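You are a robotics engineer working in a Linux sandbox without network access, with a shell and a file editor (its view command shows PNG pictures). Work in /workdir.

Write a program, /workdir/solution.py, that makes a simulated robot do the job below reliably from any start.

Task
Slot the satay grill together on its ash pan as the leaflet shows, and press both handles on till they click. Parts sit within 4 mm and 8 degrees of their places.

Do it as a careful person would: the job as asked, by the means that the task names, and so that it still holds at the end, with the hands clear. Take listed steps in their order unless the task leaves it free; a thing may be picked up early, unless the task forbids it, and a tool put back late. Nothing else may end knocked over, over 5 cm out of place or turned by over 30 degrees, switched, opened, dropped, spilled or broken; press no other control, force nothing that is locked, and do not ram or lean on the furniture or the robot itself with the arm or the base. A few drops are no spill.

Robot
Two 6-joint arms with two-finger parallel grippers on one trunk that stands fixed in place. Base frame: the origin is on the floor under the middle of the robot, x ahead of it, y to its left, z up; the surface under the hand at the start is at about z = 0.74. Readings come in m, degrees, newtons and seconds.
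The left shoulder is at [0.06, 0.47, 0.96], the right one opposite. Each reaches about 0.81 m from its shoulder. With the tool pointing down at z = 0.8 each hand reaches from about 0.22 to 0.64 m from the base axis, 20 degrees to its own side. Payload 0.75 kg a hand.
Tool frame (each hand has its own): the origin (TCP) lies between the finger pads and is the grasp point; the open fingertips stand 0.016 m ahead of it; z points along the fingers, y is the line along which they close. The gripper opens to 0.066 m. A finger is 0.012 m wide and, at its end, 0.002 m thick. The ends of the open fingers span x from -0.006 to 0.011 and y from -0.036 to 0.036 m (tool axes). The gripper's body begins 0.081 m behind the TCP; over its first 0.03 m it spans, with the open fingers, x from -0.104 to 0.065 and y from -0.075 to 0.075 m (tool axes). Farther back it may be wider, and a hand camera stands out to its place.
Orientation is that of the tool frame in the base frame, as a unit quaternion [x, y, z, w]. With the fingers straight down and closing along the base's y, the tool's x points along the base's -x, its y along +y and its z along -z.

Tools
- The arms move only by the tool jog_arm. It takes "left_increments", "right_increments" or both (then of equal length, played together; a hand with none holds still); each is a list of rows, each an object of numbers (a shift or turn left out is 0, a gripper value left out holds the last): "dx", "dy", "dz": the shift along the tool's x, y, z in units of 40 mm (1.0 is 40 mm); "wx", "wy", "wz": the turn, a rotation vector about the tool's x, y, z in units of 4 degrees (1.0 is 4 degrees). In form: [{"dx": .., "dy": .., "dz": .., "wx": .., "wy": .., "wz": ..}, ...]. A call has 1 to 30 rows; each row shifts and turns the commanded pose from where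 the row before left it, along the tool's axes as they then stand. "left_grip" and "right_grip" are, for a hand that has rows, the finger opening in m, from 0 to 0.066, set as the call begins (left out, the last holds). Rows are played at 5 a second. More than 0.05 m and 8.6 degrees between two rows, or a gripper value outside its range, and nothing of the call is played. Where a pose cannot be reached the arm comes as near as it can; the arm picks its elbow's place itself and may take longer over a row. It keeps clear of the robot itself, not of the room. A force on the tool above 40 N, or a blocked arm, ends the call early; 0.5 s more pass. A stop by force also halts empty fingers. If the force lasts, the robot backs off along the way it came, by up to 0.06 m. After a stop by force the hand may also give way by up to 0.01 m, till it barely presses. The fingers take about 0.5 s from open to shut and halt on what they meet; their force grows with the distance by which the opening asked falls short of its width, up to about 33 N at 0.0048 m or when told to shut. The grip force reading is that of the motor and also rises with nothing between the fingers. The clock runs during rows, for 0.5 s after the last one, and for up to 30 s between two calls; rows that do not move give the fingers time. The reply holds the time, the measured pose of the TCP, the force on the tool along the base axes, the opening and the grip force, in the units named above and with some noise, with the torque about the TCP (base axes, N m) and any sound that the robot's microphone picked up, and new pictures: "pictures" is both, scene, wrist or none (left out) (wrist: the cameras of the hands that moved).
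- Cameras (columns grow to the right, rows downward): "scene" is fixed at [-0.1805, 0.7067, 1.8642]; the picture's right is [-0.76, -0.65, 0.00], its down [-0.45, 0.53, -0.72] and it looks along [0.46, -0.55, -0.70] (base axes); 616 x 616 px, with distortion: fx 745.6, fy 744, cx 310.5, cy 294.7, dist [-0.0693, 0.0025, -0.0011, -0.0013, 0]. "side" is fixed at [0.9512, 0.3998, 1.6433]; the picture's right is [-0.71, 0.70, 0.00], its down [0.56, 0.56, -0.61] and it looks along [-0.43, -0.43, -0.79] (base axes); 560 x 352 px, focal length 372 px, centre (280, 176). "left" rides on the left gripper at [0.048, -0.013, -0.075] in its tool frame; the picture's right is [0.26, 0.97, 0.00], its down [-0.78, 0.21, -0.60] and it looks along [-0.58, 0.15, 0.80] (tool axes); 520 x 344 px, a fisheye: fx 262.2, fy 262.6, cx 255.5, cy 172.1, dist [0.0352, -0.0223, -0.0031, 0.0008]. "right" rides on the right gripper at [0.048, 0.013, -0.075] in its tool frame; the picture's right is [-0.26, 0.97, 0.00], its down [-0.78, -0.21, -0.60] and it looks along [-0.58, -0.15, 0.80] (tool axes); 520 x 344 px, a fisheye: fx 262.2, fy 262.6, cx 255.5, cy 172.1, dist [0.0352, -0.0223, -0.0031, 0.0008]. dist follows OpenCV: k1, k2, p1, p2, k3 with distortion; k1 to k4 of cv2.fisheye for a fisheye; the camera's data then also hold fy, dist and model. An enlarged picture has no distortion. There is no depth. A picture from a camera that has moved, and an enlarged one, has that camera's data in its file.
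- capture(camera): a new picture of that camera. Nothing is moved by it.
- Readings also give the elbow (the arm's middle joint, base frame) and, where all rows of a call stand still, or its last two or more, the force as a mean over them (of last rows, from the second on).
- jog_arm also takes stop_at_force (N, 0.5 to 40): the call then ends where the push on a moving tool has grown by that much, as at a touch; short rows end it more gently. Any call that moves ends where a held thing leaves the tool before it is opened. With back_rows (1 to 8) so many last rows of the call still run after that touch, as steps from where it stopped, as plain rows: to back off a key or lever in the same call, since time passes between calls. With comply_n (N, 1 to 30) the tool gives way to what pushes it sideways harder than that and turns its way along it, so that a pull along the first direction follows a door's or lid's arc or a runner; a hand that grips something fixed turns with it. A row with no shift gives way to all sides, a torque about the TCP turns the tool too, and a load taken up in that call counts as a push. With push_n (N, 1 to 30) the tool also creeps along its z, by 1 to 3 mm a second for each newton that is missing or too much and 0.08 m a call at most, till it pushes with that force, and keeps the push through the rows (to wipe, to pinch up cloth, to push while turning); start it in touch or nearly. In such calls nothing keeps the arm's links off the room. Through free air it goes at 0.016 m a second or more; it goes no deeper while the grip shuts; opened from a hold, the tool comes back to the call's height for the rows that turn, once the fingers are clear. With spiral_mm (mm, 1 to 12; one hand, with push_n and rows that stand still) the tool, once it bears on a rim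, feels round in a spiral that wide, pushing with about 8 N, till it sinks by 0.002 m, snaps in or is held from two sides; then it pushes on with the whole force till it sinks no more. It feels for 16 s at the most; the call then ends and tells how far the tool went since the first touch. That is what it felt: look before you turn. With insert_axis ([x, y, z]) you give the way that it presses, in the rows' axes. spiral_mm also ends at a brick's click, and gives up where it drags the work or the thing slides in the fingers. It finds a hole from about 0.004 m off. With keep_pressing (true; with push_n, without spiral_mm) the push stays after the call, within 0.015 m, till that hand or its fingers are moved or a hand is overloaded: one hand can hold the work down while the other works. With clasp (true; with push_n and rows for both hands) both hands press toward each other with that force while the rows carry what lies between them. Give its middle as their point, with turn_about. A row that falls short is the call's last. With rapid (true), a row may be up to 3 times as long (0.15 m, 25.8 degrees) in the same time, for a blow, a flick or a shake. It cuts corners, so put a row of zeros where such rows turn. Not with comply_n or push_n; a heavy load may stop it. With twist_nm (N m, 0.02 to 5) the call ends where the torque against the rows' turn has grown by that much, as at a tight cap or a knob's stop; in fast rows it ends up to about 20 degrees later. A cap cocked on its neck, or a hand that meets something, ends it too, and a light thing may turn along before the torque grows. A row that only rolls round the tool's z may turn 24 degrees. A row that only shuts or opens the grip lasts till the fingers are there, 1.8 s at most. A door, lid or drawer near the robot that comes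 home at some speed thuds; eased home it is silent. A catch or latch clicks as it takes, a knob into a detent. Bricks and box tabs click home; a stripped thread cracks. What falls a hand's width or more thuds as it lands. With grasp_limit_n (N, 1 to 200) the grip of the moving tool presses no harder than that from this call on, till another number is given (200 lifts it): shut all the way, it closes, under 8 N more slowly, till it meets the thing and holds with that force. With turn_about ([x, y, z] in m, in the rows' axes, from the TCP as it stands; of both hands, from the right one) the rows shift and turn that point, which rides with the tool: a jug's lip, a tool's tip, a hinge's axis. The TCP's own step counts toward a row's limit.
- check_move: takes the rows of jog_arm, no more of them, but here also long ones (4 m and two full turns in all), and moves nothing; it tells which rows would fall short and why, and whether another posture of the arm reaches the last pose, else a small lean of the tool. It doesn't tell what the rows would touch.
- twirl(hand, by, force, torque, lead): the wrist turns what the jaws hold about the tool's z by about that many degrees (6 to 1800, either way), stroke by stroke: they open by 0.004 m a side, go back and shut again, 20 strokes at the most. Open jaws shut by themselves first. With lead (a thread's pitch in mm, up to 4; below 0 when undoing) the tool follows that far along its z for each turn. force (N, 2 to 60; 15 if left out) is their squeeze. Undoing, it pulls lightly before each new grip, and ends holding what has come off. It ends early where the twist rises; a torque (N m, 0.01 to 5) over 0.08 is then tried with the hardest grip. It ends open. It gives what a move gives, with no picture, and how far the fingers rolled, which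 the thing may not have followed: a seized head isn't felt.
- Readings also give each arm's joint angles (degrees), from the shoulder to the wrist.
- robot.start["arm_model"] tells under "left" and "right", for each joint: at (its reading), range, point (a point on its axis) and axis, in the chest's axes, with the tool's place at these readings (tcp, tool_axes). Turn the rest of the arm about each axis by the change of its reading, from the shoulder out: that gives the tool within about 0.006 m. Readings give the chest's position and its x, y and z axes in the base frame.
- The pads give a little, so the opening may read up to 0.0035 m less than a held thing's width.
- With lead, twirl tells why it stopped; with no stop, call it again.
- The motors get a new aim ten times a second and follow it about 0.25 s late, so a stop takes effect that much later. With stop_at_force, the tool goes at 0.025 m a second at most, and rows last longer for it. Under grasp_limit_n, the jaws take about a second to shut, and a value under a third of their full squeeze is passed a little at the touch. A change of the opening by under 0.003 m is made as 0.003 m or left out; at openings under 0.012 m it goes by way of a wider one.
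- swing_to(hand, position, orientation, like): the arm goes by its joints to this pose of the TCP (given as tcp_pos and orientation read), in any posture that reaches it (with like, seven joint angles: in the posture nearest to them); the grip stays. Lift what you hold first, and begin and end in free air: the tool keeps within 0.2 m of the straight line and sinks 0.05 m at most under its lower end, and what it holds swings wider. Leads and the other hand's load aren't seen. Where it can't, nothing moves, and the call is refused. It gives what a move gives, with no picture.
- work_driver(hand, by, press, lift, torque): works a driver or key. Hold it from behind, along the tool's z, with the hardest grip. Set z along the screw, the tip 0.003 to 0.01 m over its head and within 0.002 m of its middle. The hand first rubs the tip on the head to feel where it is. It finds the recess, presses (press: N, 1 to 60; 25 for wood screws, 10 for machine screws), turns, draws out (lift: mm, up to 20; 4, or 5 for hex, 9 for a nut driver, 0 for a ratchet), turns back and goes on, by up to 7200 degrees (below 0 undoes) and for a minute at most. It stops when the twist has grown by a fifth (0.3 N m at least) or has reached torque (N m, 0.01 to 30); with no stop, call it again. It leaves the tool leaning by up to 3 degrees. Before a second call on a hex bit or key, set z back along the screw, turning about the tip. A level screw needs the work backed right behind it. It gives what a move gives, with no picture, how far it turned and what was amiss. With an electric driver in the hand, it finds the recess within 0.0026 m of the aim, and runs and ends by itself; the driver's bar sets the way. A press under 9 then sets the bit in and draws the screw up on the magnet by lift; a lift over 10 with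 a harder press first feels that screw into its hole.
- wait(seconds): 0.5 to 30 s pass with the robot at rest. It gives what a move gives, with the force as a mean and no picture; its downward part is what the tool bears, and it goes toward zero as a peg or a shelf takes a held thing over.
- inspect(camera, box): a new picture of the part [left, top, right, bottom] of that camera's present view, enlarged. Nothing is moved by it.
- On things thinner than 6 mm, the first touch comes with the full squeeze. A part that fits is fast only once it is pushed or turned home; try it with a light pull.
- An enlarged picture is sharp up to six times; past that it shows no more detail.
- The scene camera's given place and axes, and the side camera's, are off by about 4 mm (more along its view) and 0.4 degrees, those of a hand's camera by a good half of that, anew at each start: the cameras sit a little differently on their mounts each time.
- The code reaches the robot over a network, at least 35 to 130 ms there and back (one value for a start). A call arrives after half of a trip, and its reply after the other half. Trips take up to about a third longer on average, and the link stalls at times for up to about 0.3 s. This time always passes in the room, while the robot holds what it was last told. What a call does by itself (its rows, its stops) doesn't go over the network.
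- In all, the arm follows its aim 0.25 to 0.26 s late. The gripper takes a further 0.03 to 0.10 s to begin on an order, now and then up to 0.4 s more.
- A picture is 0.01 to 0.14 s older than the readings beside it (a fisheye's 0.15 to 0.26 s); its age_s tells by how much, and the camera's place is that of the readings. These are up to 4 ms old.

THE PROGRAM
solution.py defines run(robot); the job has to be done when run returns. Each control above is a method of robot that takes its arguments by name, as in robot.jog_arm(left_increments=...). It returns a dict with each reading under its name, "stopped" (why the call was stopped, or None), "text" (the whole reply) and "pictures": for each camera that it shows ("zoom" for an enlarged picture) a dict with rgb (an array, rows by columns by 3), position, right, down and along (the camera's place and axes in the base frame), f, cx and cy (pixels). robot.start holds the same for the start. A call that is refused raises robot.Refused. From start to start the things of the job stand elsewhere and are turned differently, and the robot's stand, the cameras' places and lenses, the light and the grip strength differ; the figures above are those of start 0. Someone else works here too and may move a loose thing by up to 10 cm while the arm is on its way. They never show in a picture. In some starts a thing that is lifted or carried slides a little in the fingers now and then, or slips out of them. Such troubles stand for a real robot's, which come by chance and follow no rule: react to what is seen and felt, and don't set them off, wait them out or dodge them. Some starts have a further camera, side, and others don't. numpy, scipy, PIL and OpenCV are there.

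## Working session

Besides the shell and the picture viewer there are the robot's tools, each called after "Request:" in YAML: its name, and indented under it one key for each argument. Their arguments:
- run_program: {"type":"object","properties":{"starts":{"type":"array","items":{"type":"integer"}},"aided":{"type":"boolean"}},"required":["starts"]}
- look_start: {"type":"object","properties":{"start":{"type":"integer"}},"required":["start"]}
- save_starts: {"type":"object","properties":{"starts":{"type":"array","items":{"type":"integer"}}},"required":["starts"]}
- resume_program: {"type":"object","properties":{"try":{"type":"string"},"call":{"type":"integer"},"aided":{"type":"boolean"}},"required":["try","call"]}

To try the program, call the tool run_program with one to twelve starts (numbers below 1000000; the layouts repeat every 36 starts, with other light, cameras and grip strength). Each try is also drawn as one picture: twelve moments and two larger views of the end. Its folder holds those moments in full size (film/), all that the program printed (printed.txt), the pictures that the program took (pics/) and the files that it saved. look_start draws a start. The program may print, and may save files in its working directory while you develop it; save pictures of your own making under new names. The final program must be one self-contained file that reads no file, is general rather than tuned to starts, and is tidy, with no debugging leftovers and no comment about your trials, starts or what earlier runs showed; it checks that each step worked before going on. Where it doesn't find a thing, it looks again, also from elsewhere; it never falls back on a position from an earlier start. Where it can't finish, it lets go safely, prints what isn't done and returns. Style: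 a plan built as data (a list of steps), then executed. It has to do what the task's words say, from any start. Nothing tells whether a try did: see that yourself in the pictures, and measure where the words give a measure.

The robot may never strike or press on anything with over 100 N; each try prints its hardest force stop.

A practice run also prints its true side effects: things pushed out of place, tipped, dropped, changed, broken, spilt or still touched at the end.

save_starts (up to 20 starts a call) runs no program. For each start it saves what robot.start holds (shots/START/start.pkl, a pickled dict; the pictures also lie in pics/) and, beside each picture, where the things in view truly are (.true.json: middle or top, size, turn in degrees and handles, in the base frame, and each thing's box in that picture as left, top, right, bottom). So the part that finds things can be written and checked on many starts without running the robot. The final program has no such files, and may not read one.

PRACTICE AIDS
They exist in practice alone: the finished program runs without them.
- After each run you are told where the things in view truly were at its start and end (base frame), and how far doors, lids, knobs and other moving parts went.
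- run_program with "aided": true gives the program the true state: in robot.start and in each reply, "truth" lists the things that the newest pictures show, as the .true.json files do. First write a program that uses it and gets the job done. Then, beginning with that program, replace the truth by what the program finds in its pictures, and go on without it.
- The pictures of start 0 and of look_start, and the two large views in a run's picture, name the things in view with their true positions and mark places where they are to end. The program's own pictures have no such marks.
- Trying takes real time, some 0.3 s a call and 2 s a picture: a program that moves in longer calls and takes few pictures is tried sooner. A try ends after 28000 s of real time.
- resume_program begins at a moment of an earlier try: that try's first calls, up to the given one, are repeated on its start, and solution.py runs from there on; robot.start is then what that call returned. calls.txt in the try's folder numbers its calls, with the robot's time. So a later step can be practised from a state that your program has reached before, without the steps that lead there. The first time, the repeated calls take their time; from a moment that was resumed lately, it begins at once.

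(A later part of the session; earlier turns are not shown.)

```bash
cd /workdir; ls -la . src dev
```

```text
.:
total 56
drwxr-xr-x  9 agent agent 4096 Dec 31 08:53 .
drwxr-xr-x 22 root  root  4096 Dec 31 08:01 ..
drwxr-xr-x  3 agent agent 4096 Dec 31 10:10 dev
-rw-r--r--  1 agent agent  952 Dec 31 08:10 ls_truth.py
drwxr-xr-x  2 agent agent 4096 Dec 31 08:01 pics
-rw-r--r--  1 agent agent  779 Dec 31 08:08 rect.py
drwxr-xr-x 15 agent agent 4096 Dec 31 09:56 runs
drwxr-xr-x 20 agent agent 4096 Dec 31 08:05 shots
-rw-r--r--  1 agent agent  934 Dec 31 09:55 solution.py
drwxr-xr-x  2 agent agent 4096 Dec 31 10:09 src
drwxr-xr-x  3 agent agent 4096 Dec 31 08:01 start0
drwxr-xr-x  2 agent agent 4096 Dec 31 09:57 v

dev:
total 124
drwxr-xr-x 3 agent agent 4096 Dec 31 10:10 .
drwxr-xr-x 9 agent agent 4096 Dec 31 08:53 ..
drwxr-xr-x 2 agent agent 4096 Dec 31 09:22 __pycache__
-rw-r--r-- 1 agent agent 2009 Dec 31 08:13 base.py
-rw-r--r-- 1 agent agent 1990 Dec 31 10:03 devrun.py
-rw-r--r-- 1 agent agent 4901 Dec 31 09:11 dims.py
-rw-r--r-- 1 agent agent 1276 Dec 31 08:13 e1.py
-rw-r--r-- 1 agent agent 1708 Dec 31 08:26 e2.py
-rw-r--r-- 1 agent agent 2892 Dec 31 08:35 e3.py
-rw-r--r-- 1 agent agent 2304 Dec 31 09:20 e4.py
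-rw-r--r-- 1 agent agent  934 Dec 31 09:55 e5.py
-rw-r--r-- 1 agent agent 1940 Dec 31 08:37 fric.py
-rw-r--r-- 1 agent agent  910 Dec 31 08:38 fric2.py
-rw-r--r-- 1 agent agent 1336 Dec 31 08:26 kin.py
-rw-r--r-- 1 agent agent 2312 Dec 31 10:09 lib.py
-rw-r--r-- 1 agent agent  734 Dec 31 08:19 mont.py
-rw-r--r-- 1 agent agent 1272 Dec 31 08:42 rect2.py
-rw-r--r-- 1 agent agent  435 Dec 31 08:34 sheet.py
-rw-r--r-- 1 agent agent  761 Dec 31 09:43 sv1.py
-rw-r--r-- 1 agent agent 1708 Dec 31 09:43 sv2.py
-rw-r--r-- 1 agent agent 2038 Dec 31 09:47 sv3.py
-rw-r--r-- 1 agent agent  686 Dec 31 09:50 sv4.py
-rw-r--r-- 1 agent agent 1058 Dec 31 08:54 t1.py
-rw-r--r-- 1 agent agent 1088 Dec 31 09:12 t2.py
-rw-r--r-- 1 agent agent 1506 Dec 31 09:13 t3.py
-rw-r--r-- 1 agent agent 3929 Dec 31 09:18 t4.py
-rw-r--r-- 1 agent agent  472 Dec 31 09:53 t5.py
-rw-r--r-- 1 agent agent 1550 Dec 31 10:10 t6.py
-rw-r--r-- 1 agent agent  919 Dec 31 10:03 t7.py
-rw-r--r-- 1 agent agent  452 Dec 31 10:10 t8.py

src:
total 92
drwxr-xr-x 2 agent agent  4096 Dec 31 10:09 .
drwxr-xr-x 9 agent agent  4096 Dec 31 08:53 ..
-rw-r--r-- 1 agent agent  2514 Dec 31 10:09 10_base.py
-rw-r--r-- 1 agent agent 10830 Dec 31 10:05 20_shapes.py
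-rw-r--r-- 1 agent agent 13460 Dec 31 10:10 30_vision.py
-rw-r--r-- 1 agent agent  9307 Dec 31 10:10 35_finding.py
-rw-r--r-- 1 agent agent 13863 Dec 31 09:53 40_arm.py
-rw-r--r-- 1 agent agent 12498 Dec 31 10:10 50_cell.py
-rw-r--r-- 1 agent agent  7905 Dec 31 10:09 60_grips.py
```

```bash
cd /workdir; cat src/10_base.py src/20_shapes.py
```

```text
"""Slots the satay grill together on its ash pan and presses the handles on.

The program keeps a small solid model of the work place. It fits that model's edges to the
pictures, which tells where the parts and the hands truly are, and steers by the result.
Lengths are in metres and angles in degrees, except that shapes are drawn in millimetres
and that small turns (rotation vectors) are in radians.
"""
import copy
import heapq
import itertools
from collections import namedtuple

import cv2
import numpy as np
from scipy.linalg import block_diag
from scipy.optimize import linprog
from scipy.spatial.distance import cdist
from scipy.spatial.transform import Rotation
from scipy.stats import qmc

cv2.setNumThreads(1)
MM, DEG = 1e-3, np.pi / 180
X, Y, Z = np.eye(3)
HANDS = ("left", "right")


class Trouble(Exception):
    """A step did not work out."""


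# ------------------------------------------------------------------------------ poses

def turn(axis, degrees):
    return cv2.Rodrigues(np.asarray(axis, float) * (degrees * DEG))[0]


def pose(place=(0, 0, 0), axes=None):
    T = np.eye(4)
    T[:3, 3] = place
    if axes is not None:
        T[:3, :3] = axes
    return T


def turned(axis, degrees):
    return pose(axes=turn(axis, degrees))


def inverse(T):
    return pose(-T[:3, :3].T @ T[:3, 3], T[:3, :3].T)


def apply(T, points):
    return np.asarray(points) @ T[:3, :3].T + T[:3, 3]


def shifted(T, shift):
    return pose(T[:3, 3] + shift, T[:3, :3])


def twist(v):
    """The pose of a small motion: a shift followed by a rotation vector."""
    return pose(v[:3], cv2.Rodrigues(np.array(v[3:], float))[0])


def untwist(T):
    return np.r_[T[:3, 3], Rotation.from_matrix(T[:3, :3]).as_rotvec()]


def blend(A, B, share):
    return A @ twist(untwist(inverse(A) @ B) * share)


def gap(A, B):
    """Distance and angle between two poses."""
    v = untwist(inverse(A) @ B)
    return np.linalg.norm(v[:3]), np.linalg.norm(v[3:]) / DEG


def unit(v):
    return v / np.maximum(np.linalg.norm(v, axis=-1, keepdims=True), 1e-12)


def spread(millimetres, degrees):
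    """Covariance of a pose that is known to so many millimetres and degrees."""
    return np.diag(np.r_[np.ones(3) * millimetres * MM, np.ones(3) * degrees * DEG] ** 2)


def carried(covariance, T):
    """The covariance of a pose, told for a frame that is fixed to it at T."""
    A = block_diag(T[:3, :3].T, T[:3, :3].T)
    A[:3, 3:] = T[:3, :3].T @ np.cross(np.eye(3), T[:3, 3]).T
    return A @ covariance @ A.T


# ----------------------------------------------------------------------------- shapes

# How each material looks beside the board's top, as log brightness and two log hues:
# on upright faces, on faces that look up, and how far these stray.
MATERIALS = {
    "unknown": ((0.0, -0.25, -0.03), (0.0, -0.25, -0.03), (0.9, 0.3, 0.08)),
    "table": ((-0.6, 0.1, -0.04), (0.0, -0.12, -0.07), (0.2, 0.08, 0.02)),
    "board": ((-0.6, 0.11, -0.02), (0.0, 0.0, 0.0), (0.25, 0.08, 0.02)),
    "paper": ((0.3, -0.4, -0.04), (0.4, -0.4, -0.04), (0.3, 0.12, 0.03)),
    "wood": ((-0.9, 0.42, -0.03), (-0.6, 0.25, -0.07), (0.3, 0.18, 0.03)),
    "steel": ((-1.1, -0.33, -0.04), (-0.7, -0.48, -0.05), (0.45, 0.13, 0.03)),
    "black": ((-1.5, 0.0, -0.02), (-1.0, -0.32, -0.06), (0.45, 0.2, 0.04)),
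    "bright": ((-0.35, 0.0, 0.0), (0.2, -0.4, -0.05), (0.5, 0.13, 0.03)),
    "blue": ((-0.65, -0.62, 0.0), (-0.35, -0.8, -0.01), (0.35, 0.18, 0.04)),
    "robot": ((-1.35, -0.38, -0.05), (-1.35, -0.38, -0.05), (0.4, 0.15, 0.03)),
}
FACES = np.array([[0, 1, 3, 2], [4, 6, 7, 5], [0, 4, 5, 1], [2, 3, 7, 6], [0, 2, 6, 4], [1, 5, 7, 3]])
EDGES = [(i, j, *sorted(set(FACES[i]) & set(FACES[j])))
         for i, j in itertools.combinations(range(6), 2) if i // 2 != j // 2]


class Shape:
    """A solid made of convex six-sided pieces, with points strung along its outer edges."""

    def __init__(self, **pieces):
        self.material = np.array([list(MATERIALS).index(m) for m, ps in pieces.items() for _ in ps])
        self.corners = np.array([p for ps in pieces.values() for p in ps], float) * MM
        quads = self.corners[:, FACES]
        normal = unit(np.cross(quads[:, :, 2] - quads[:, :, 0], quads[:, :, 3] - quads[:, :, 1]))
        outward = quads.mean(2) - self.corners.mean(1)[:, None]
        self.normal = normal * np.sign((normal * outward).sum(-1))[..., None]
        self.offset = (self.normal * quads.mean(2)).sum(-1)
        self.low, self.high = self.corners.min((0, 1)), self.corners.max((0, 1))
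        self.middle = (self.low + self.high) / 2
        self.box = np.array(list(itertools.product(*zip(self.low, self.high))))
        runs = [run for k in range(len(self.corners)) for edge in EDGES for run in self._runs(k, *edge)]
        self.point, self.step, self.sides, self.piece, self.index, self.room = map(np.concatenate, zip(*runs))
        self.edge = np.repeat(np.arange(len(runs)), [len(run[0]) for run in runs])
        self.skin = self.point[(self.index % 5 == 0) | (self.room <= 1)]

    def filling(self, count):
        """So many points strewn through the solid."""
        shares = qmc.Halton(4, scramble=False).random(count + 1)[1:]
        bulk = np.cumsum(np.ptp(self.corners, axis=1).prod(1))
        points = self.corners[np.searchsorted(bulk / bulk[-1], shares[:, 3])].reshape(count, 2, 2, 2, 3).T
        for share in shares.T[:3]:
            points = points[..., 0, :] * (1 - share) + points[..., 1, :] * share
        return points.T

    def spun(self, T, rotation):
        """The pose T after a rotation about the solid's middle, along its own axes."""
        return T @ pose(self.middle) @ rotation @ pose(-self.middle)

    def _runs(self, k, i, j, a, b):
        """The stretches of one edge of piece k that no neighbouring piece covers."""
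        a, b, sides = self.corners[k, a], self.corners[k, b], self.normal[k, [i, j]]
        count = int(np.clip(np.linalg.norm(b - a) / MM, 1, 200)) | 1
        points = a + np.outer(np.arange(count) + 0.5, b - a) / count
        same = self.material == self.material[k]
        free = np.ones(count, bool)
        for n, m in (sides, sides[::-1]):
            probe = points + 0.1 * MM * n - 0.2 * MM * unit(m - n * (m @ n))
            free &= self.outside(probe)[:, same].min(1) > 0
        for start, end in np.flatnonzero(np.diff(np.r_[0, free, 0])).reshape(-1, 2):
            n = end - start
            index = np.arange(n) - n // 2
            yield (points[start:end], np.tile((b - a) / count, (n, 1)), np.tile(sides, (n, 1, 1)),
                   np.full(n, k), index, n / 2 - np.abs(index))

    def outside(self, points):
        """About how far each point lies outside of each piece."""
        heights = points @ self.normal.transpose(1, 2, 0) - self.offset.T[:, None]
        return heights.max(0)

    def outside_box(self, points):
        return np.maximum(self.low - points, points - self.high).max(-1)

    def cast(self, origin, rays):
        """Distance at which each ray meets the solid (inf if never), and the face it meets."""
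        distance, face = np.full(len(rays), np.inf), np.zeros(len(rays), int)
        with np.errstate(divide="ignore", invalid="ignore"):
            a, b = (self.low - origin)[:, None] / rays.T, (self.high - origin)[:, None] / rays.T
            near = np.flatnonzero(np.maximum(np.minimum(a, b).max(0), 0) <= np.maximum(a, b).min(0))
            slope = rays[near].astype("f") @ self.normal.transpose(1, 2, 0).astype("f")
            reach = (self.offset - self.normal @ origin).T[:, None].astype("f") / slope
        entry = np.where(slope < 0, reach, -np.inf)
        first = entry.max(0)
        first[(first > np.where(slope >= 0, reach, np.inf).min(0)) | (first < 0)] = np.inf
        piece, rows = first.argmin(1), np.arange(len(near))
        distance[near], face[near] = first[rows, piece], piece * 6 + entry[:, rows, piece].argmax(0)
        return distance, face


def block(xs, ys, zs):
    return list(itertools.product(sorted(xs), sorted(ys), sorted(zs)))


def about(middle, width):
    return middle - width / 2, middle + width / 2


def notch(middle, width, edge, floor, flare, flare_depth):
    """Outline of a slot with a flared mouth that is cut from the height edge to the height floor."""
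    a, b = about(middle, width)
    throat = edge + np.sign(floor - edge) * flare_depth
    return [(a - flare, edge), (a, throat), (a, floor), (b, floor), (b, throat), (b + flare, edge)]


def sheet(bottom, top):
    """A plate in the x-z plane, between two outlines of (x, z) points."""
    stops = sorted({x for x, _ in bottom + top})
    return [[(x, y, np.interp(x, *zip(*outline))) for x in (a + 1e-6, b - 1e-6)
             for y in about(0, 3) for outline in (bottom, top)] for a, b in zip(stops, stops[1:])]


def loft(*sections):
    """Pieces between four-cornered sections."""
    return [list(a) + list(b) for a, b in zip(sections, sections[1:])]


# Each part has its origin in the middle of its underside and is gripped across its y axis.
SIGNS = (-1, 1)
SLOT_X, CHANNEL_Y, BAR_PITCH = 47.0, 100.0, 36.0
PAN_FLOOR, SLOT_FLOOR, SIDE_SLOT, NOTCH_FLOOR, HANDLE_SLOT = 6.0, 42.0, 20.0, 63.0, 16.0
CROSS_FOOT = [(-62.5, 2.5), (-60, 0), (60, 0), (62.5, 2.5)]


def cross_plate(height, middle):
    slots = [notch(s * SLOT_X, 4, height, SLOT_FLOOR, 2.5, 2.5) for s in SIGNS]
    return sheet(CROSS_FOOT, [(-62.5, height)] + slots[0] + middle + slots[1] + [(62.5, height)])


SHAPES = {
    "end plate": Shape(black=cross_plate(76, [(-18, 76), (-18, 101), (-16, 104), (16, 104), (18, 101), (18, 76)])),
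    "dividing plate": Shape(bright=cross_plate(62, [])),
    "side plate": Shape(blue=sheet(
        [(-116, 0)] + [p for k in (-1, 0, 1) for p in notch(k * CHANNEL_Y, 4, 0, SIDE_SLOT, 2.5, 2.5)] + [(116, 0)],
        [(-116, 68)] + [p for k in range(-2, 3) for p in notch(k * BAR_PITCH, 9, 68, NOTCH_FLOOR, 2.5, 2.5)]
        + [(116, 68)])),
    "grate": Shape(steel=[block(about(0, 94), about(0, 88), (22, 25)), block(about(0, 28), about(0, 4), (25, 47))]
                   + [block(about(0, 94), (s * 41, s * 44), (0, 22)) for s in SIGNS]),
    "bar": Shape(bright=[block(about(0, 124), about(0, 8), (0, 8))]),
    "handle": Shape(wood=[block(about(0, 60), about(0, 22), (0, 24))]),
}
# Turns about its middle that leave a part the same, and those that leave it much alike.
HALF_TURNS, ROLLS = [pose(), turned(Z, 180)], [turned(X, 90 * k) for k in range(4)]
SAME = {kind: [a @ b for a in HALF_TURNS for b in (ROLLS if kind == "bar" else ROLLS[:1])] for kind in SHAPES}
ALIKE = {"grate": [pose(), turned(Z, 90)], "handle": ROLLS[:2], "bar": ROLLS[:1]}
ALIKE.update({kind: ROLLS[::2] for kind in SHAPES if kind not in ALIKE})
WEIGHTS = {"end plate": 2.3, "dividing plate": 1.7, "side plate": 3.4, "grate": 2.5, "bar": 0.6, "handle": 0.2}
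PAN = Shape(steel=[block(about(0, 132), about(0, 244), (0, PAN_FLOOR))]
            + [block((s * 63, s * 66), about(0, 244), (PAN_FLOOR, 16)) for s in SIGNS]
            + [block(about(0, 126), (s * 119, s * 122), (PAN_FLOOR, 16)) for s in SIGNS]
            + [[(x, k * CHANNEL_Y + s * y, z) for x in about(0, 76) for y, top in rib for z in (PAN_FLOOR, top)]
               for k in (-1, 0, 1) for s in SIGNS for rib in (((2, 17), (4, 20)), ((4, 20), (6, 20)))])

# The kitting board, from the middle of its top: the pan's nest and the racks of the plates.
BOARD_TOP, NEST = 0.75, (15, 0)
RACKS = [("end plate", -70, 205, 0), ("dividing plate", -70, 275, 0), ("end plate", -70, 345, 0),
         ("side plate", 52, 290, 90), ("side plate", 112, 290, 90)]
BOARD = Shape(
    board=[block(about(0, 320), about(0, 860), (-10, 0))],
    wood=[block(about(x, 70), (y + s * 2, y + s * 10), (0, 14)) for _, x, y, yaw in RACKS if not yaw for s in SIGNS]
    + [block((x + s * 4, x + s * 10), about(y + t * 52, 32), (0, 16))
       for _, x, y, yaw in RACKS if yaw for s in SIGNS for t in SIGNS]
    + [block((NEST[0] + s * a, NEST[0] + s * 73), (t * b, t * c), (0, 5))
       for s in SIGNS for t in SIGNS for a, b, c in ((67, 104, 123), (48, 123, 129))])

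TABLE = Shape(table=[block((-215, 570), (-610, 900), (-40, -10))])
# Room that is left to the things at the table's left end, and the leaflet from the middle of its foot.
KEEP_OUT = Shape(unknown=[block((50, 400), (470, 900), (-10, 100))])
LEAFLET = Shape(paper=[block((0, 3), about(0, 420), (0, 300)) @ turn(Y, 30).T])

# The robot: a finger from its tip back, the gripper's body in the tool frame, and the arm's links.
FINGER = [[(-2.4, 0.4, 17), (-2.4, 1.9, 17), (8.45, -0.05, 16.05), (8.45, 2, 16.05)]] + [
    [(x, y, z) for x in xs for y in (inner, 27.5)] for xs, inner, z in
    [((-22.4, 19.8), 5.8, -41.7), ((-24.6, 28.5), 5.5, -47), ((-27.5, 29), 6.5, -58), ((-22, 21.5), 7, -65), ((-21, 21), 7, -82)]]
FINGER_TIPS = {s: Shape(robot=np.array(loft(*FINGER[:2])) * (1, s, 1)) for s in SIGNS}
FINGER_ROOTS = {s: Shape(robot=np.array(loft(*FINGER[1:])) * (1, s, 1)) for s in SIGNS}
PALM = Shape(robot=[block((-22, 22), (-76, 76), (-110, -81)), block((-35, 30), (-28, 28), (-222, -110)),
                    block((22, 68), (-27, 27), (-104, -76)), block((-108, -35), (-42, 42), (-136, -92))])
FOREARM = Shape(robot=[block((-33, 33), (-33, 33), (-30, 320))])
UPPER_ARM = Shape(robot=[block((-25, 25), (-35, 35), (0, 270)), block((-25, 80), (-35, 35), (270, 325))])
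```

```bash
cd /workdir; cat src/30_vision.py src/35_finding.py
```

```text
# ----------------------------------------------------------------------------- seeing

class Frame:
    """A thing, hand or camera: its pose on its parent, and how unsure that is (None: sure)."""

    def __init__(self, local, parent=None, shape=None, doubt=None, kind=None, traced=True):
        self.local, self.parent, self.shape, self.doubt, self.kind = local, parent, shape, doubt, kind
        self.traced = traced
        self.seen, self.match = 0, 0.0

    @property
    def pose(self):
        return self.local if self.parent is None else self.parent.pose @ self.local

    def lineage(self):
        return [self] + ([] if self.parent is None else self.parent.lineage())

    def attach(self, parent):
        self.local = self.pose if parent is None else inverse(parent.pose) @ self.pose
        self.parent = parent


def tint(rgb):
    """Log brightness and two log hues; steps in them don't depend on exposure or colour cast."""
    return np.log(np.asarray(rgb, "f") + 6) @ np.array([[1 / 3, 1, -0.5], [1 / 3, 0, 1], [1 / 3, -1, -0.5]], "f")


UPRIGHT, LEVEL, STRAYS = np.array(list(MATERIALS.values())).transpose(1, 0, 2)
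Hits = namedtuple("Hits", "distance body face material normal")
Traces = namedtuple("Traces", "body edge point slope pixel across scale step stray weight")


class View:
    """A picture with its lens and the frame of its camera."""

    def __init__(self, picture, frame):
        self.rgb, self.frame = np.asarray(picture["rgb"], "f"), frame
        self.focal = np.array([picture["f"], picture.get("fy", picture["f"])])
        self.centre = np.array([picture["cx"], picture["cy"]]) - 0.5
        self.dist = np.array(picture.get("dist", np.zeros(5)), float)
        self.fisheye = picture.get("model") == "fisheye"
        self.size = np.array(self.rgb.shape[1::-1])
        self.blinds, self.seen, self.match = [], 0, 0.0

    def frozen(self, moving, doubt):
        """This view as it stays valid after the camera and the moving bodies have gone elsewhere."""
        view = copy.copy(self)
        view.frame = Frame(self.frame.pose, doubt=doubt)
        view.blinds = [Frame(body.pose, shape=body.shape, traced=False) for body in moving]
        return view

    def project(self, points):
        """Pixels of points in the base frame; those outside the lens's field land far away."""
        x, y, z = np.moveaxis(apply(inverse(self.frame.pose), points), -1, 0)
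        k, r = self.dist, np.hypot(x, y) + 1e-12
        angle = np.arctan2(r, z)
        if self.fisheye:
            grow = angle * np.polyval([*k[::-1], 1], angle ** 2) / r
            u, v = x * grow, y * grow
        else:
            x, y = x / np.maximum(z, 1e-6), y / np.maximum(z, 1e-6)
            r2 = x * x + y * y
            grow = np.polyval([k[4], k[1], k[0], 1], r2)
            u = x * grow + 2 * k[2] * x * y + k[3] * (r2 + 2 * x * x)
            v = y * grow + 2 * k[3] * x * y + k[2] * (r2 + 2 * y * y)
        return np.where((angle < 1.04)[..., None], np.stack([u, v], -1) * self.focal + self.centre, -1e4)

    def rays(self, pixels):
        lens = np.array([[self.focal[0], 0, self.centre[0]], [0, self.focal[1], self.centre[1]], [0, 0, 1]])
        undo = cv2.fisheye.undistortPoints if self.fisheye else cv2.undistortPoints
        flat = undo(np.array(pixels, float).reshape(-1, 1, 2), lens, self.dist).reshape(-1, 2)
        return unit(np.c_[flat, np.ones(len(flat))]) @ self.frame.pose[:3, :3].T

    def shows(self, pixels, margin=0):
        return np.all((pixels >= margin) & (pixels <= self.size - 1 - margin), -1)

    def colours(self, pixels):
        return cv2.remap(self.rgb, pixels.astype("f"), None, cv2.INTER_LINEAR, borderMode=cv2.BORDER_REPLICATE)


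def cast(bodies, origin, rays):
    """What each ray meets first."""
    n = len(rays)
    hits = Hits(np.full(n, np.inf), np.full(n, -1), np.zeros(n, int), np.zeros(n, int), np.tile(Z, (n, 1)))
    for k, body in enumerate(bodies):
        T = body.pose
        distance, face = body.shape.cast((origin - T[:3, 3]) @ T[:3, :3], rays @ T[:3, :3])
        new = np.flatnonzero(distance < hits.distance)
        hits.distance[new], hits.body[new], hits.face[new] = distance[new], k, face[new]
        hits.material[new] = body.shape.material[face[new] // 6]
        hits.normal[new] = body.shape.normal.reshape(-1, 3)[face[new]] @ T[:3, :3].T
    return hits


def visible(view, bodies, points):
    """Which of these points a view shows, with nothing in front of them."""
    eye = view.frame.pose[:3, 3]
    hits = cast(bodies + view.blinds, eye, unit(points - eye))
    return view.shows(view.project(points), 12) & (hits.distance > np.linalg.norm(points - eye, axis=1) - 6 * MM)


def outline(view, body, spacing):
    """Points on the edges of a body that face the camera, about spacing pixels apart."""
    shape, T, eye = body.shape, body.pose, view.frame.pose[:3, 3]
    facing = np.einsum("nij,nj->ni", shape.sides, apply(inverse(T), eye) - shape.point) > 0
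    k = np.flatnonzero(facing.any(1))
    point = apply(T, shape.point[k])
    pixel = view.project(point)
    along = view.project(point + shape.step[k] @ T[:3, :3].T) - pixel
    pitch = np.linalg.norm(along, axis=1) + 1e-6
    keep = view.shows(pixel, 5) & (shape.index[k] % np.ceil(spacing / pitch) == 0) & (shape.room[k] * pitch > 1.8)
    return shape.edge[k[keep]], point[keep], pixel[keep], unit(along[keep])[:, ::-1] * (1, -1)


def trace(view, bodies, wanted, spacing=7):
    """The model's edges that should show in a view, with the step in colour to expect at each."""
    eye = view.frame.pose[:3, 3]
    outlines = [outline(view, body, spacing) for body in wanted]
    body = np.repeat([bodies.index(b) for b in wanted], [len(o[0]) for o in outlines])
    if not len(body):
        return None
    edge, point, pixel, across = map(np.concatenate, zip(*outlines))
    probes = pixel[:, None] + across[:, None] * np.array([-3, -0.8, 0.8, 3])[:, None]
    hits = Hits(*(a.reshape(len(body), 4, *a.shape[1:]) for a in cast(bodies + view.blinds, eye, view.rays(probes))))
    distance = np.linalg.norm(point - eye, axis=1)
    scale = view.focal[0] / distance
    ahead = (distance[:, None] - hits.distance[:, 1:3]) / (1.5 * MM + 4 / scale)[:, None]
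    own = hits.body[:, 1:3] == body[:, None]
    visible = (own & (ahead > -4)).any(1) & (ahead < np.where(own, 2, 1)).all(1)
    tints = UPRIGHT[hits.material] + np.maximum(hits.normal[..., 2:], 0) * (LEVEL - UPRIGHT)[hits.material]
    step = tints[:, 2] - tints[:, 1]
    stray = np.hypot(STRAYS[hits.material[:, 1]], STRAYS[hits.material[:, 2]])
    crease = hits.material[:, 1] == hits.material[:, 2]
    stray[crease] *= 0.7
    strength = np.linalg.norm(step, axis=1)
    clutter = np.linalg.norm(tints[:, [0, 3]] - tints[:, 1:3], axis=2).max(1)
    weight = np.where(crease, 0.4, 1.0) * np.where(clutter > 0.1, 0.4, 1.0)
    keep = visible & (strength > 0.13) & (clutter < 0.7 * strength)
    slope = np.stack([((view.project(point + 1e-5 * a) - pixel) * across).sum(1) / 1e-5 for a in (X, Y, Z)], 1)
    traces = Traces(body, edge + 1000 * body, point, slope, pixel, across, scale, step, stray, weight)
    return Traces(*(a[keep] for a in traces)) if keep.any() else None


def search(view, traces, reach, count=5):
    """For each traced point, the likeliest edges in the picture across it: offsets and merits."""
    offsets = np.arange(-int(reach.max()) - 3, int(reach.max()) + 4)
    line = traces.pixel[:, None] + traces.across[:, None] * offsets[:, None]
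    along = traces.across[:, None, ::-1] * (1, -1)
    profile = sum(view.colours(line + t * along) for t in (-1.3, 0, 1.3)) / 3
    slope = np.linalg.norm(profile[:, 2:] - profile[:, :-2], axis=2)
    before, here, after = slope[:, :-2], slope[:, 1:-1], slope[:, 2:]
    place = offsets[2:-2] + 0.5 * (after - before) / np.maximum(2 * here - before - after, 1e-6)
    tints = tint(profile)
    step = tints[:, 4:] - tints[:, :-4]
    place += 0.2 * np.clip(step[..., 0], -1.5, 1.5)
    expected = 0.9 * traces.step[:, None]
    misfit = ((step - expected) ** 2 / (traces.stray[:, None] ** 2 + (0.2 * expected) ** 2)).sum(2)
    size = np.linalg.norm(step, axis=2) / np.maximum(0.12, 0.3 * np.linalg.norm(expected, axis=2))
    merit = np.exp(-0.3 * misfit) * size ** 4 / (1 + size ** 4) * here ** 2 / (here ** 2 + 36)
    merit *= (here > before) & (here >= after) & (np.abs(place) <= reach[:, None]) & view.shows(line[:, 2:-2], 2)
    best = np.argsort(-merit, 1)[:, :count]
    merit = np.take_along_axis(merit, best, 1)
    return np.where(merit > 0, np.take_along_axis(place, best, 1), 0), merit


class Evidence:
    """Edges found near the model's in some views, and how these shift as the free frames move."""

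    def __init__(self, views, bodies, free, covariance, wanted):
        self.bodies, columns = bodies, []
        for number, view in enumerate(views):
            riders = view.frame.lineage()
            signs = np.array([[int(f in b.lineage()) - int(f in riders) for f in free] for b in bodies])
            moving = [b for b, s in zip(bodies, signs) if b in wanted and s.any()]
            traces = trace(view, bodies, moving) if moving else None
            if traces is None:
                continue
            J = np.hstack([signs[traces.body, k, None] * np.c_[
                traces.slope @ T[:3, :3], np.cross(traces.point - T[:3, 3], traces.slope) @ T[:3, :3]]
                for k, T in enumerate(f.pose for f in free)])
            noise = np.hypot(0.45, 0.2 * MM * traces.scale)
            reach = np.minimum(3 * np.sqrt(((J @ covariance) * J).sum(1)) + 2 + 3 * noise, 70)
            _, group, size = np.unique(traces.edge, return_inverse=True, return_counts=True)
            weight = traces.weight / (1 + size[group] / 6)
            columns.append((J, *search(view, traces, reach), noise, weight, traces.body, np.full(len(J), number)))
        if not columns:
            columns = [(np.zeros((0, 6 * len(free))), *np.zeros((2, 0, 5)), *np.zeros((4, 0)))]
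        self.J, self.offset, self.merit, self.noise, self.weight, self.body, self.view = \
            map(np.concatenate, zip(*columns))

    def support(self, motion, blur):
        miss = self.offset - (self.J @ motion)[:, None]
        return self.merit * np.exp(-0.5 * miss ** 2 / (2 * self.noise ** 2 + blur ** 2)[:, None])

    def settle(self, motion, centre, information, blurs):
        """Climb from a motion to the nearest best one. Gives its score, it, and its information."""
        for blur in blurs:
            support = 12 * self.support(motion, blur)
            share = support / (1 + support.sum(1, keepdims=True))
            weight = self.weight / (self.noise ** 2 + blur ** 2)
            total = information + (self.J.T * (weight * share.sum(1))) @ self.J
            motion = np.linalg.solve(total, information @ centre + self.J.T @ (weight * (share * self.offset).sum(1)))
        score = self.weight @ np.log1p(12 * self.support(motion, blurs[-1]).max(1))
        return score - 0.5 * (motion - centre) @ information @ (motion - centre), motion, total

    def agreement(self, motion, chosen):
        """How much edge should show among the chosen points, and the share of it that does."""
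        weight = self.weight[chosen]
        found = np.minimum(self.support(motion, 0.5)[chosen].max(1) / 0.25, 1)
        return weight.sum(), float(weight @ found / max(weight.sum(), 1e-6))


def fit(views, bodies, free, wanted=None, guesses=12, rounds=3):
    """Move the free frames, within their doubt, till the edges of the wanted bodies match the views."""
    wanted = [b for b in (bodies if wanted is None else wanted) if b.traced]
    origins = [f.local for f in free]
    prior = block_diag(*(f.doubt for f in free))
    information, covariance = np.linalg.inv(prior), prior
    random = np.random.default_rng(0)
    for stage in range(rounds):
        evidence = Evidence(views, bodies, free, covariance, wanted)
        centre = np.concatenate([untwist(inverse(f.local) @ T) for f, T in zip(free, origins)])
        sway = np.sqrt(np.median(np.r_[((evidence.J @ covariance) * evidence.J).sum(1), 1]))
        starts = [(np.zeros(len(centre)), min(sway, 12))]
        if stage == 0:
            draws = random.standard_normal((guesses, len(centre))) @ np.linalg.cholesky(prior).T
            starts += [(draw, min(sway / 2, 8)) for draw in draws]
        tries = [evidence.settle(start, centre, information, np.geomspace(max(blur, 1), 0.7, 8))
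                 for start, blur in starts]
        score, motion, total = evidence.settle(max(tries, key=lambda t: t[0])[1], centre, information, [0.5, 0, 0])
        for frame, part in zip(free, motion.reshape(-1, 6)):
            frame.local = frame.local @ twist(part)
        posterior = np.linalg.inv(total)
        covariance = 2 * posterior + 0.01 * prior
        if np.abs(evidence.J @ motion).max(initial=0) < 4:
            break
    for k, frame in enumerate(free):
        frame.doubt = posterior[6 * k:6 * k + 6, 6 * k:6 * k + 6]
    for body in wanted:
        body.seen, body.match = evidence.agreement(motion, evidence.body == bodies.index(body))
    for k, view in enumerate(views):
        view.seen, view.match = evidence.agreement(motion, evidence.view == k)
    return score


def camera_pose(picture):
    axes = np.array([picture["right"], picture["down"], picture["along"]]).T
    return pose(picture["position"], Rotation.from_matrix(axes).as_matrix())


# ---------------------------------------------------------------------------- finding

def likeness(tints, material):
    """Log likelihood that these colours, taken beside the board's, are those of a material."""
    stray = STRAYS[material]
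    span, miss = (LEVEL - UPRIGHT)[material] / stray, (tints - UPRIGHT[material]) / stray
    share = np.clip((miss * span).sum(-1) / np.maximum((span * span).sum(-1), 1e-6), 0, 1)
    return -3.5 * np.log1p(((miss - share[..., None] * span) ** 2).sum(-1) / 4) - np.log(stray).sum(-1)


class Stains:
    """For each cell of a view, how much more it looks like a material than like what should be there."""

    CELL = 3

    def __init__(self, view, things, material, points):
        self.eye, self.grid = view.frame.pose[:3, 3], view.size // self.CELL
        columns, rows = self.grid * self.CELL
        tints = tint(cv2.resize(view.rgb[:rows, :columns], tuple(self.grid), interpolation=cv2.INTER_AREA)).reshape(-1, 3)
        self.rays = view.rays((np.indices(self.grid).T.reshape(-1, 2) + 0.5) * self.CELL - 0.5)
        hits = cast(things + view.blinds, self.eye, self.rays)
        names = np.array(list(MATERIALS))[hits.material]
        ground = np.isin(names, ("board", "table")) & (hits.normal[:, 2] > 0.9)
        if ground.any():
            casts = tints[ground] - LEVEL[hits.material[ground]]
            tints -= np.median(casts[casts[:, 0] >= np.quantile(casts[:, 0], 0.3)], axis=0)
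        self.stain = (np.clip(likeness(tints, material) - likeness(tints, hits.material), -2, 2) / 2).astype("f")
        depth = np.where(self.grown(np.isin(names, ("robot", "paper", "unknown")), 5), 0, hits.distance)
        pixels = view.project(points)
        self.shown = view.shows(pixels, self.CELL) & (ground.sum() > 500)
        self.cells = np.where(self.shown, ((pixels + 0.5) // self.CELL) @ (1, self.grid[0]), 0).astype("i")
        self.shown &= np.linalg.norm(points - self.eye, axis=1) < depth[self.cells] + MM

    def grown(self, mask, cells):
        return cv2.dilate(mask.astype("B").reshape(self.grid[::-1]), np.ones((cells, cells))).ravel() > 0

    def explain(self, part):
        """Wipe out the stain that a part accounts for."""
        self.stain[self.grown(cast([part], self.eye, self.rays).body == 0, 3)] = -0.2

    def before_points(self):
        return self.stain[self.cells] * self.shown


def level_doubt(T, sideways, yaw, height=0.1, tilt=0.2):
    """Doubt about a thing at T that may have slid and turned on what it rests on."""
    return carried(spread((sideways, sideways, height), (tilt, tilt, yaw)), pose(axes=T[:3, :3]))


def settle(part, things):
    """Let a part come to rest on the things under it, if that moves it only a little. Tells whether so."""
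    shape, T = part.shape, part.pose
    for _ in range(3):
        points, middle = apply(T, shape.point[::2]), apply(T, shape.middle)
        floor = np.full(len(points), BOARD_TOP + TABLE.high[2])
        for thing in things:
            if thing is not part and thing.traced:
                heights = np.arange(-12, 9)[:, None] * MM + np.round(points[:, 2], 3)
                probes = apply(inverse(thing.pose), points * (1, 1, 0) + (heights - 0.5 * MM)[..., None] * Z)
                inside = thing.shape.outside_box(probes) < 0
                inside[inside] = thing.shape.outside(probes[inside]).min(1, initial=1) < 0
                floor = np.maximum(floor, (heights * inside).max(0))
        lifts = np.c_[np.ones(len(points)), np.cross(points - middle, Z)[:, :2]]
        rise, *tip = linprog([1, 0, 0], -lifts, points[:, 2] - floor, bounds=[(-1, 1)] + [(-0.3, 0.3)] * 2).x
        T = pose(middle) @ twist([0, 0, rise, *tip, 0]) @ pose(-middle) @ T
    near = np.linalg.norm(apply(T, shape.box) - apply(part.pose, shape.box), axis=1).mean() < 5.5 * MM
    if near:
        part.local = part.local @ inverse(part.pose) @ T
    return near


class Hunt:
    """A search for parts of one kind in a box: first by their colour in all views, then by their edges."""

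    VOXEL = 3 * MM

    def __init__(self, kind, views, things, low, high):
        self.kind, self.shape, self.views, self.things, self.low = kind, SHAPES[kind], views, list(things), low
        self.size = np.ceil((high - low) / self.VOXEL).astype(int)
        self.points = low + np.indices(self.size).reshape(3, -1).T * self.VOXEL
        self.random, self.filling = np.random.default_rng(0), self.shape.filling(60) - self.shape.middle
        self.stains = [Stains(view, things, self.shape.material[0], self.points) for view in views]
        self.penalty = np.zeros(len(self.points))
        for thing in things:
            if thing.shape in (BOARD, TABLE):
                corners = apply(thing.pose, thing.shape.corners[0])
                self.penalty[((self.points > corners.min(0) - Z) & (self.points < corners.max(0) - MM)).all(1)] = 1

    def merits(self, clue, places, turns):
        cells = np.rint((self.filling @ turns.as_matrix().swapaxes(1, 2) + (places - self.low)[:, None]) / self.VOXEL)
        inside = ((cells >= 0) & (cells < self.size)).all(-1)
        clues = clue[np.ravel_multi_index(cells.astype(int).T, self.size, mode="clip").T]
        return np.where(inside, clues, -0.5).mean(1)

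    def guess(self):
        """The best pose by colour that a round of random trials comes to, and its merit."""
        clue = (sum(s.before_points() for s in self.stains) - 0.2) / (sum(s.shown for s in self.stains) + 0.5) - self.penalty
        random, odds = self.random, np.maximum(clue, 0) ** 3 + 1e-9
        faces = Rotation.from_euler("x", 90 * random.choice(4, (6000, 1), p=(0.4, 0.25, 0.1, 0.25)), degrees=True)
        turns = Rotation.from_euler("z", random.uniform(0, 2 * np.pi, (6000, 1))) * faces
        turns = Rotation.from_rotvec(random.normal(0, 0.5, (6000, 3)) * (random.random((6000, 1)) < 0.3)) * turns
        places = random.choice(self.points, 6000, p=odds / odds.sum()) - turns.apply(random.choice(self.filling, 6000))
        for scale, keep in zip(np.geomspace(1, 0.08, 14), np.geomspace(150, 1, 14).round().astype(int)):
            merits = self.merits(clue, places, turns) - 0.15 * np.arccos(np.abs(turns.as_matrix()[:, 2]).max(1).clip(0, 1))
            broods = merits.reshape(-1, 25)
            best = (broods.argmax(1) + 25 * np.arange(len(broods)))[np.argsort(-broods.max(1))[:keep]].repeat(25)
            shake = random.normal(0, scale, (len(best), 6)) * (np.arange(len(best)) % 25 > 0)[:, None]
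            places = places[best] + shake[:, :3] * (8 * MM, 8 * MM, 4 * MM)
            turns = Rotation.from_rotvec(shake[:, 3:] * (0.1, 0.1, 0.25)) * turns[best]
        return pose(places[0], turns[0].as_matrix()) @ pose(-self.shape.middle), merits.max()

    def match(self, part):
        """Fit a part to the views; these may give a little."""
        views = [view.frozen(view.blinds, view.frame.doubt) for view in self.views
                 if view.shows(view.project(part.pose[:3, 3]), -40)]
        return fit(views, self.things + [part], [part] + [view.frame for view in views], [part], guesses=20, rounds=4)

    def trial(self, T):
        """Fit a part from this pose. It scores the less, the less it could lie like that."""
        part = Frame(T, shape=self.shape, doubt=spread(3, 4), kind=self.kind)
        score = 0.6 * self.match(part)
        if settle(part, self.things):
            part.doubt = level_doubt(part.pose, 2, 2)
            score = self.match(part)
        body = apply(part.pose, self.filling + self.shape.middle)
        buried = max(np.mean(t.shape.outside(apply(inverse(t.pose), body)).min(1) < -MM) for t in self.things)
        return score * (buried < 0.15 and clearance([part], self.things) < 4 * MM), part

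    def next(self):
        """The likeliest part that is not yet known, or None if the guess does not hold."""
        T, merit = self.guess()
        self.penalty[self.shape.outside_box(apply(inverse(T), self.points)) < 4 * MM] += 0.3
        if merit < 0.15:
            return None
        if self.kind in ("bar", "handle"):
            T = self.shape.spun(T, turned(X, -np.arctan2(T[2, 1], T[2, 2]) / DEG))
        trials = [self.trial(self.shape.spun(T, rotation)) for rotation in ALIKE[self.kind]]
        score, part = max(trials, key=lambda trial: trial[0])
        log('  hunt', self.kind, round(merit, 2), [round(t[0]) for t in trials], round(part.seen), round(part.match, 2), apply(part.pose, self.shape.middle) / MM)
        if score < 10 or part.match < 0.5:
            return None
        for stains in self.stains:
            stains.explain(part)
        self.things.append(part)
        return part


def slot_shade(view, bodies, T):
    """How much darker a handle's underside is along its middle, were the handle at T; nan if it doesn't show."""
    eye = view.frame.pose[:3, 3]
    points = apply(T, np.stack(np.meshgrid(np.arange(-15, 16, 5), np.arange(-8, 9), 0), -1)[:, :, 0] * MM)
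    if unit(eye - T[:3, 3]) @ T[:3, 2] > -0.35 or visible(view, bodies, points[4:-4].reshape(-1, 3)).mean() < 0.8:
        return np.nan
    profile = np.convolve(np.median(tint(view.colours(view.project(points)))[..., 0], axis=1), np.ones(2) / 2, "valid")
    return max(min(profile[:k].max(), profile[k:].max()) - profile[k] for k in range(4, len(profile) - 4))
```

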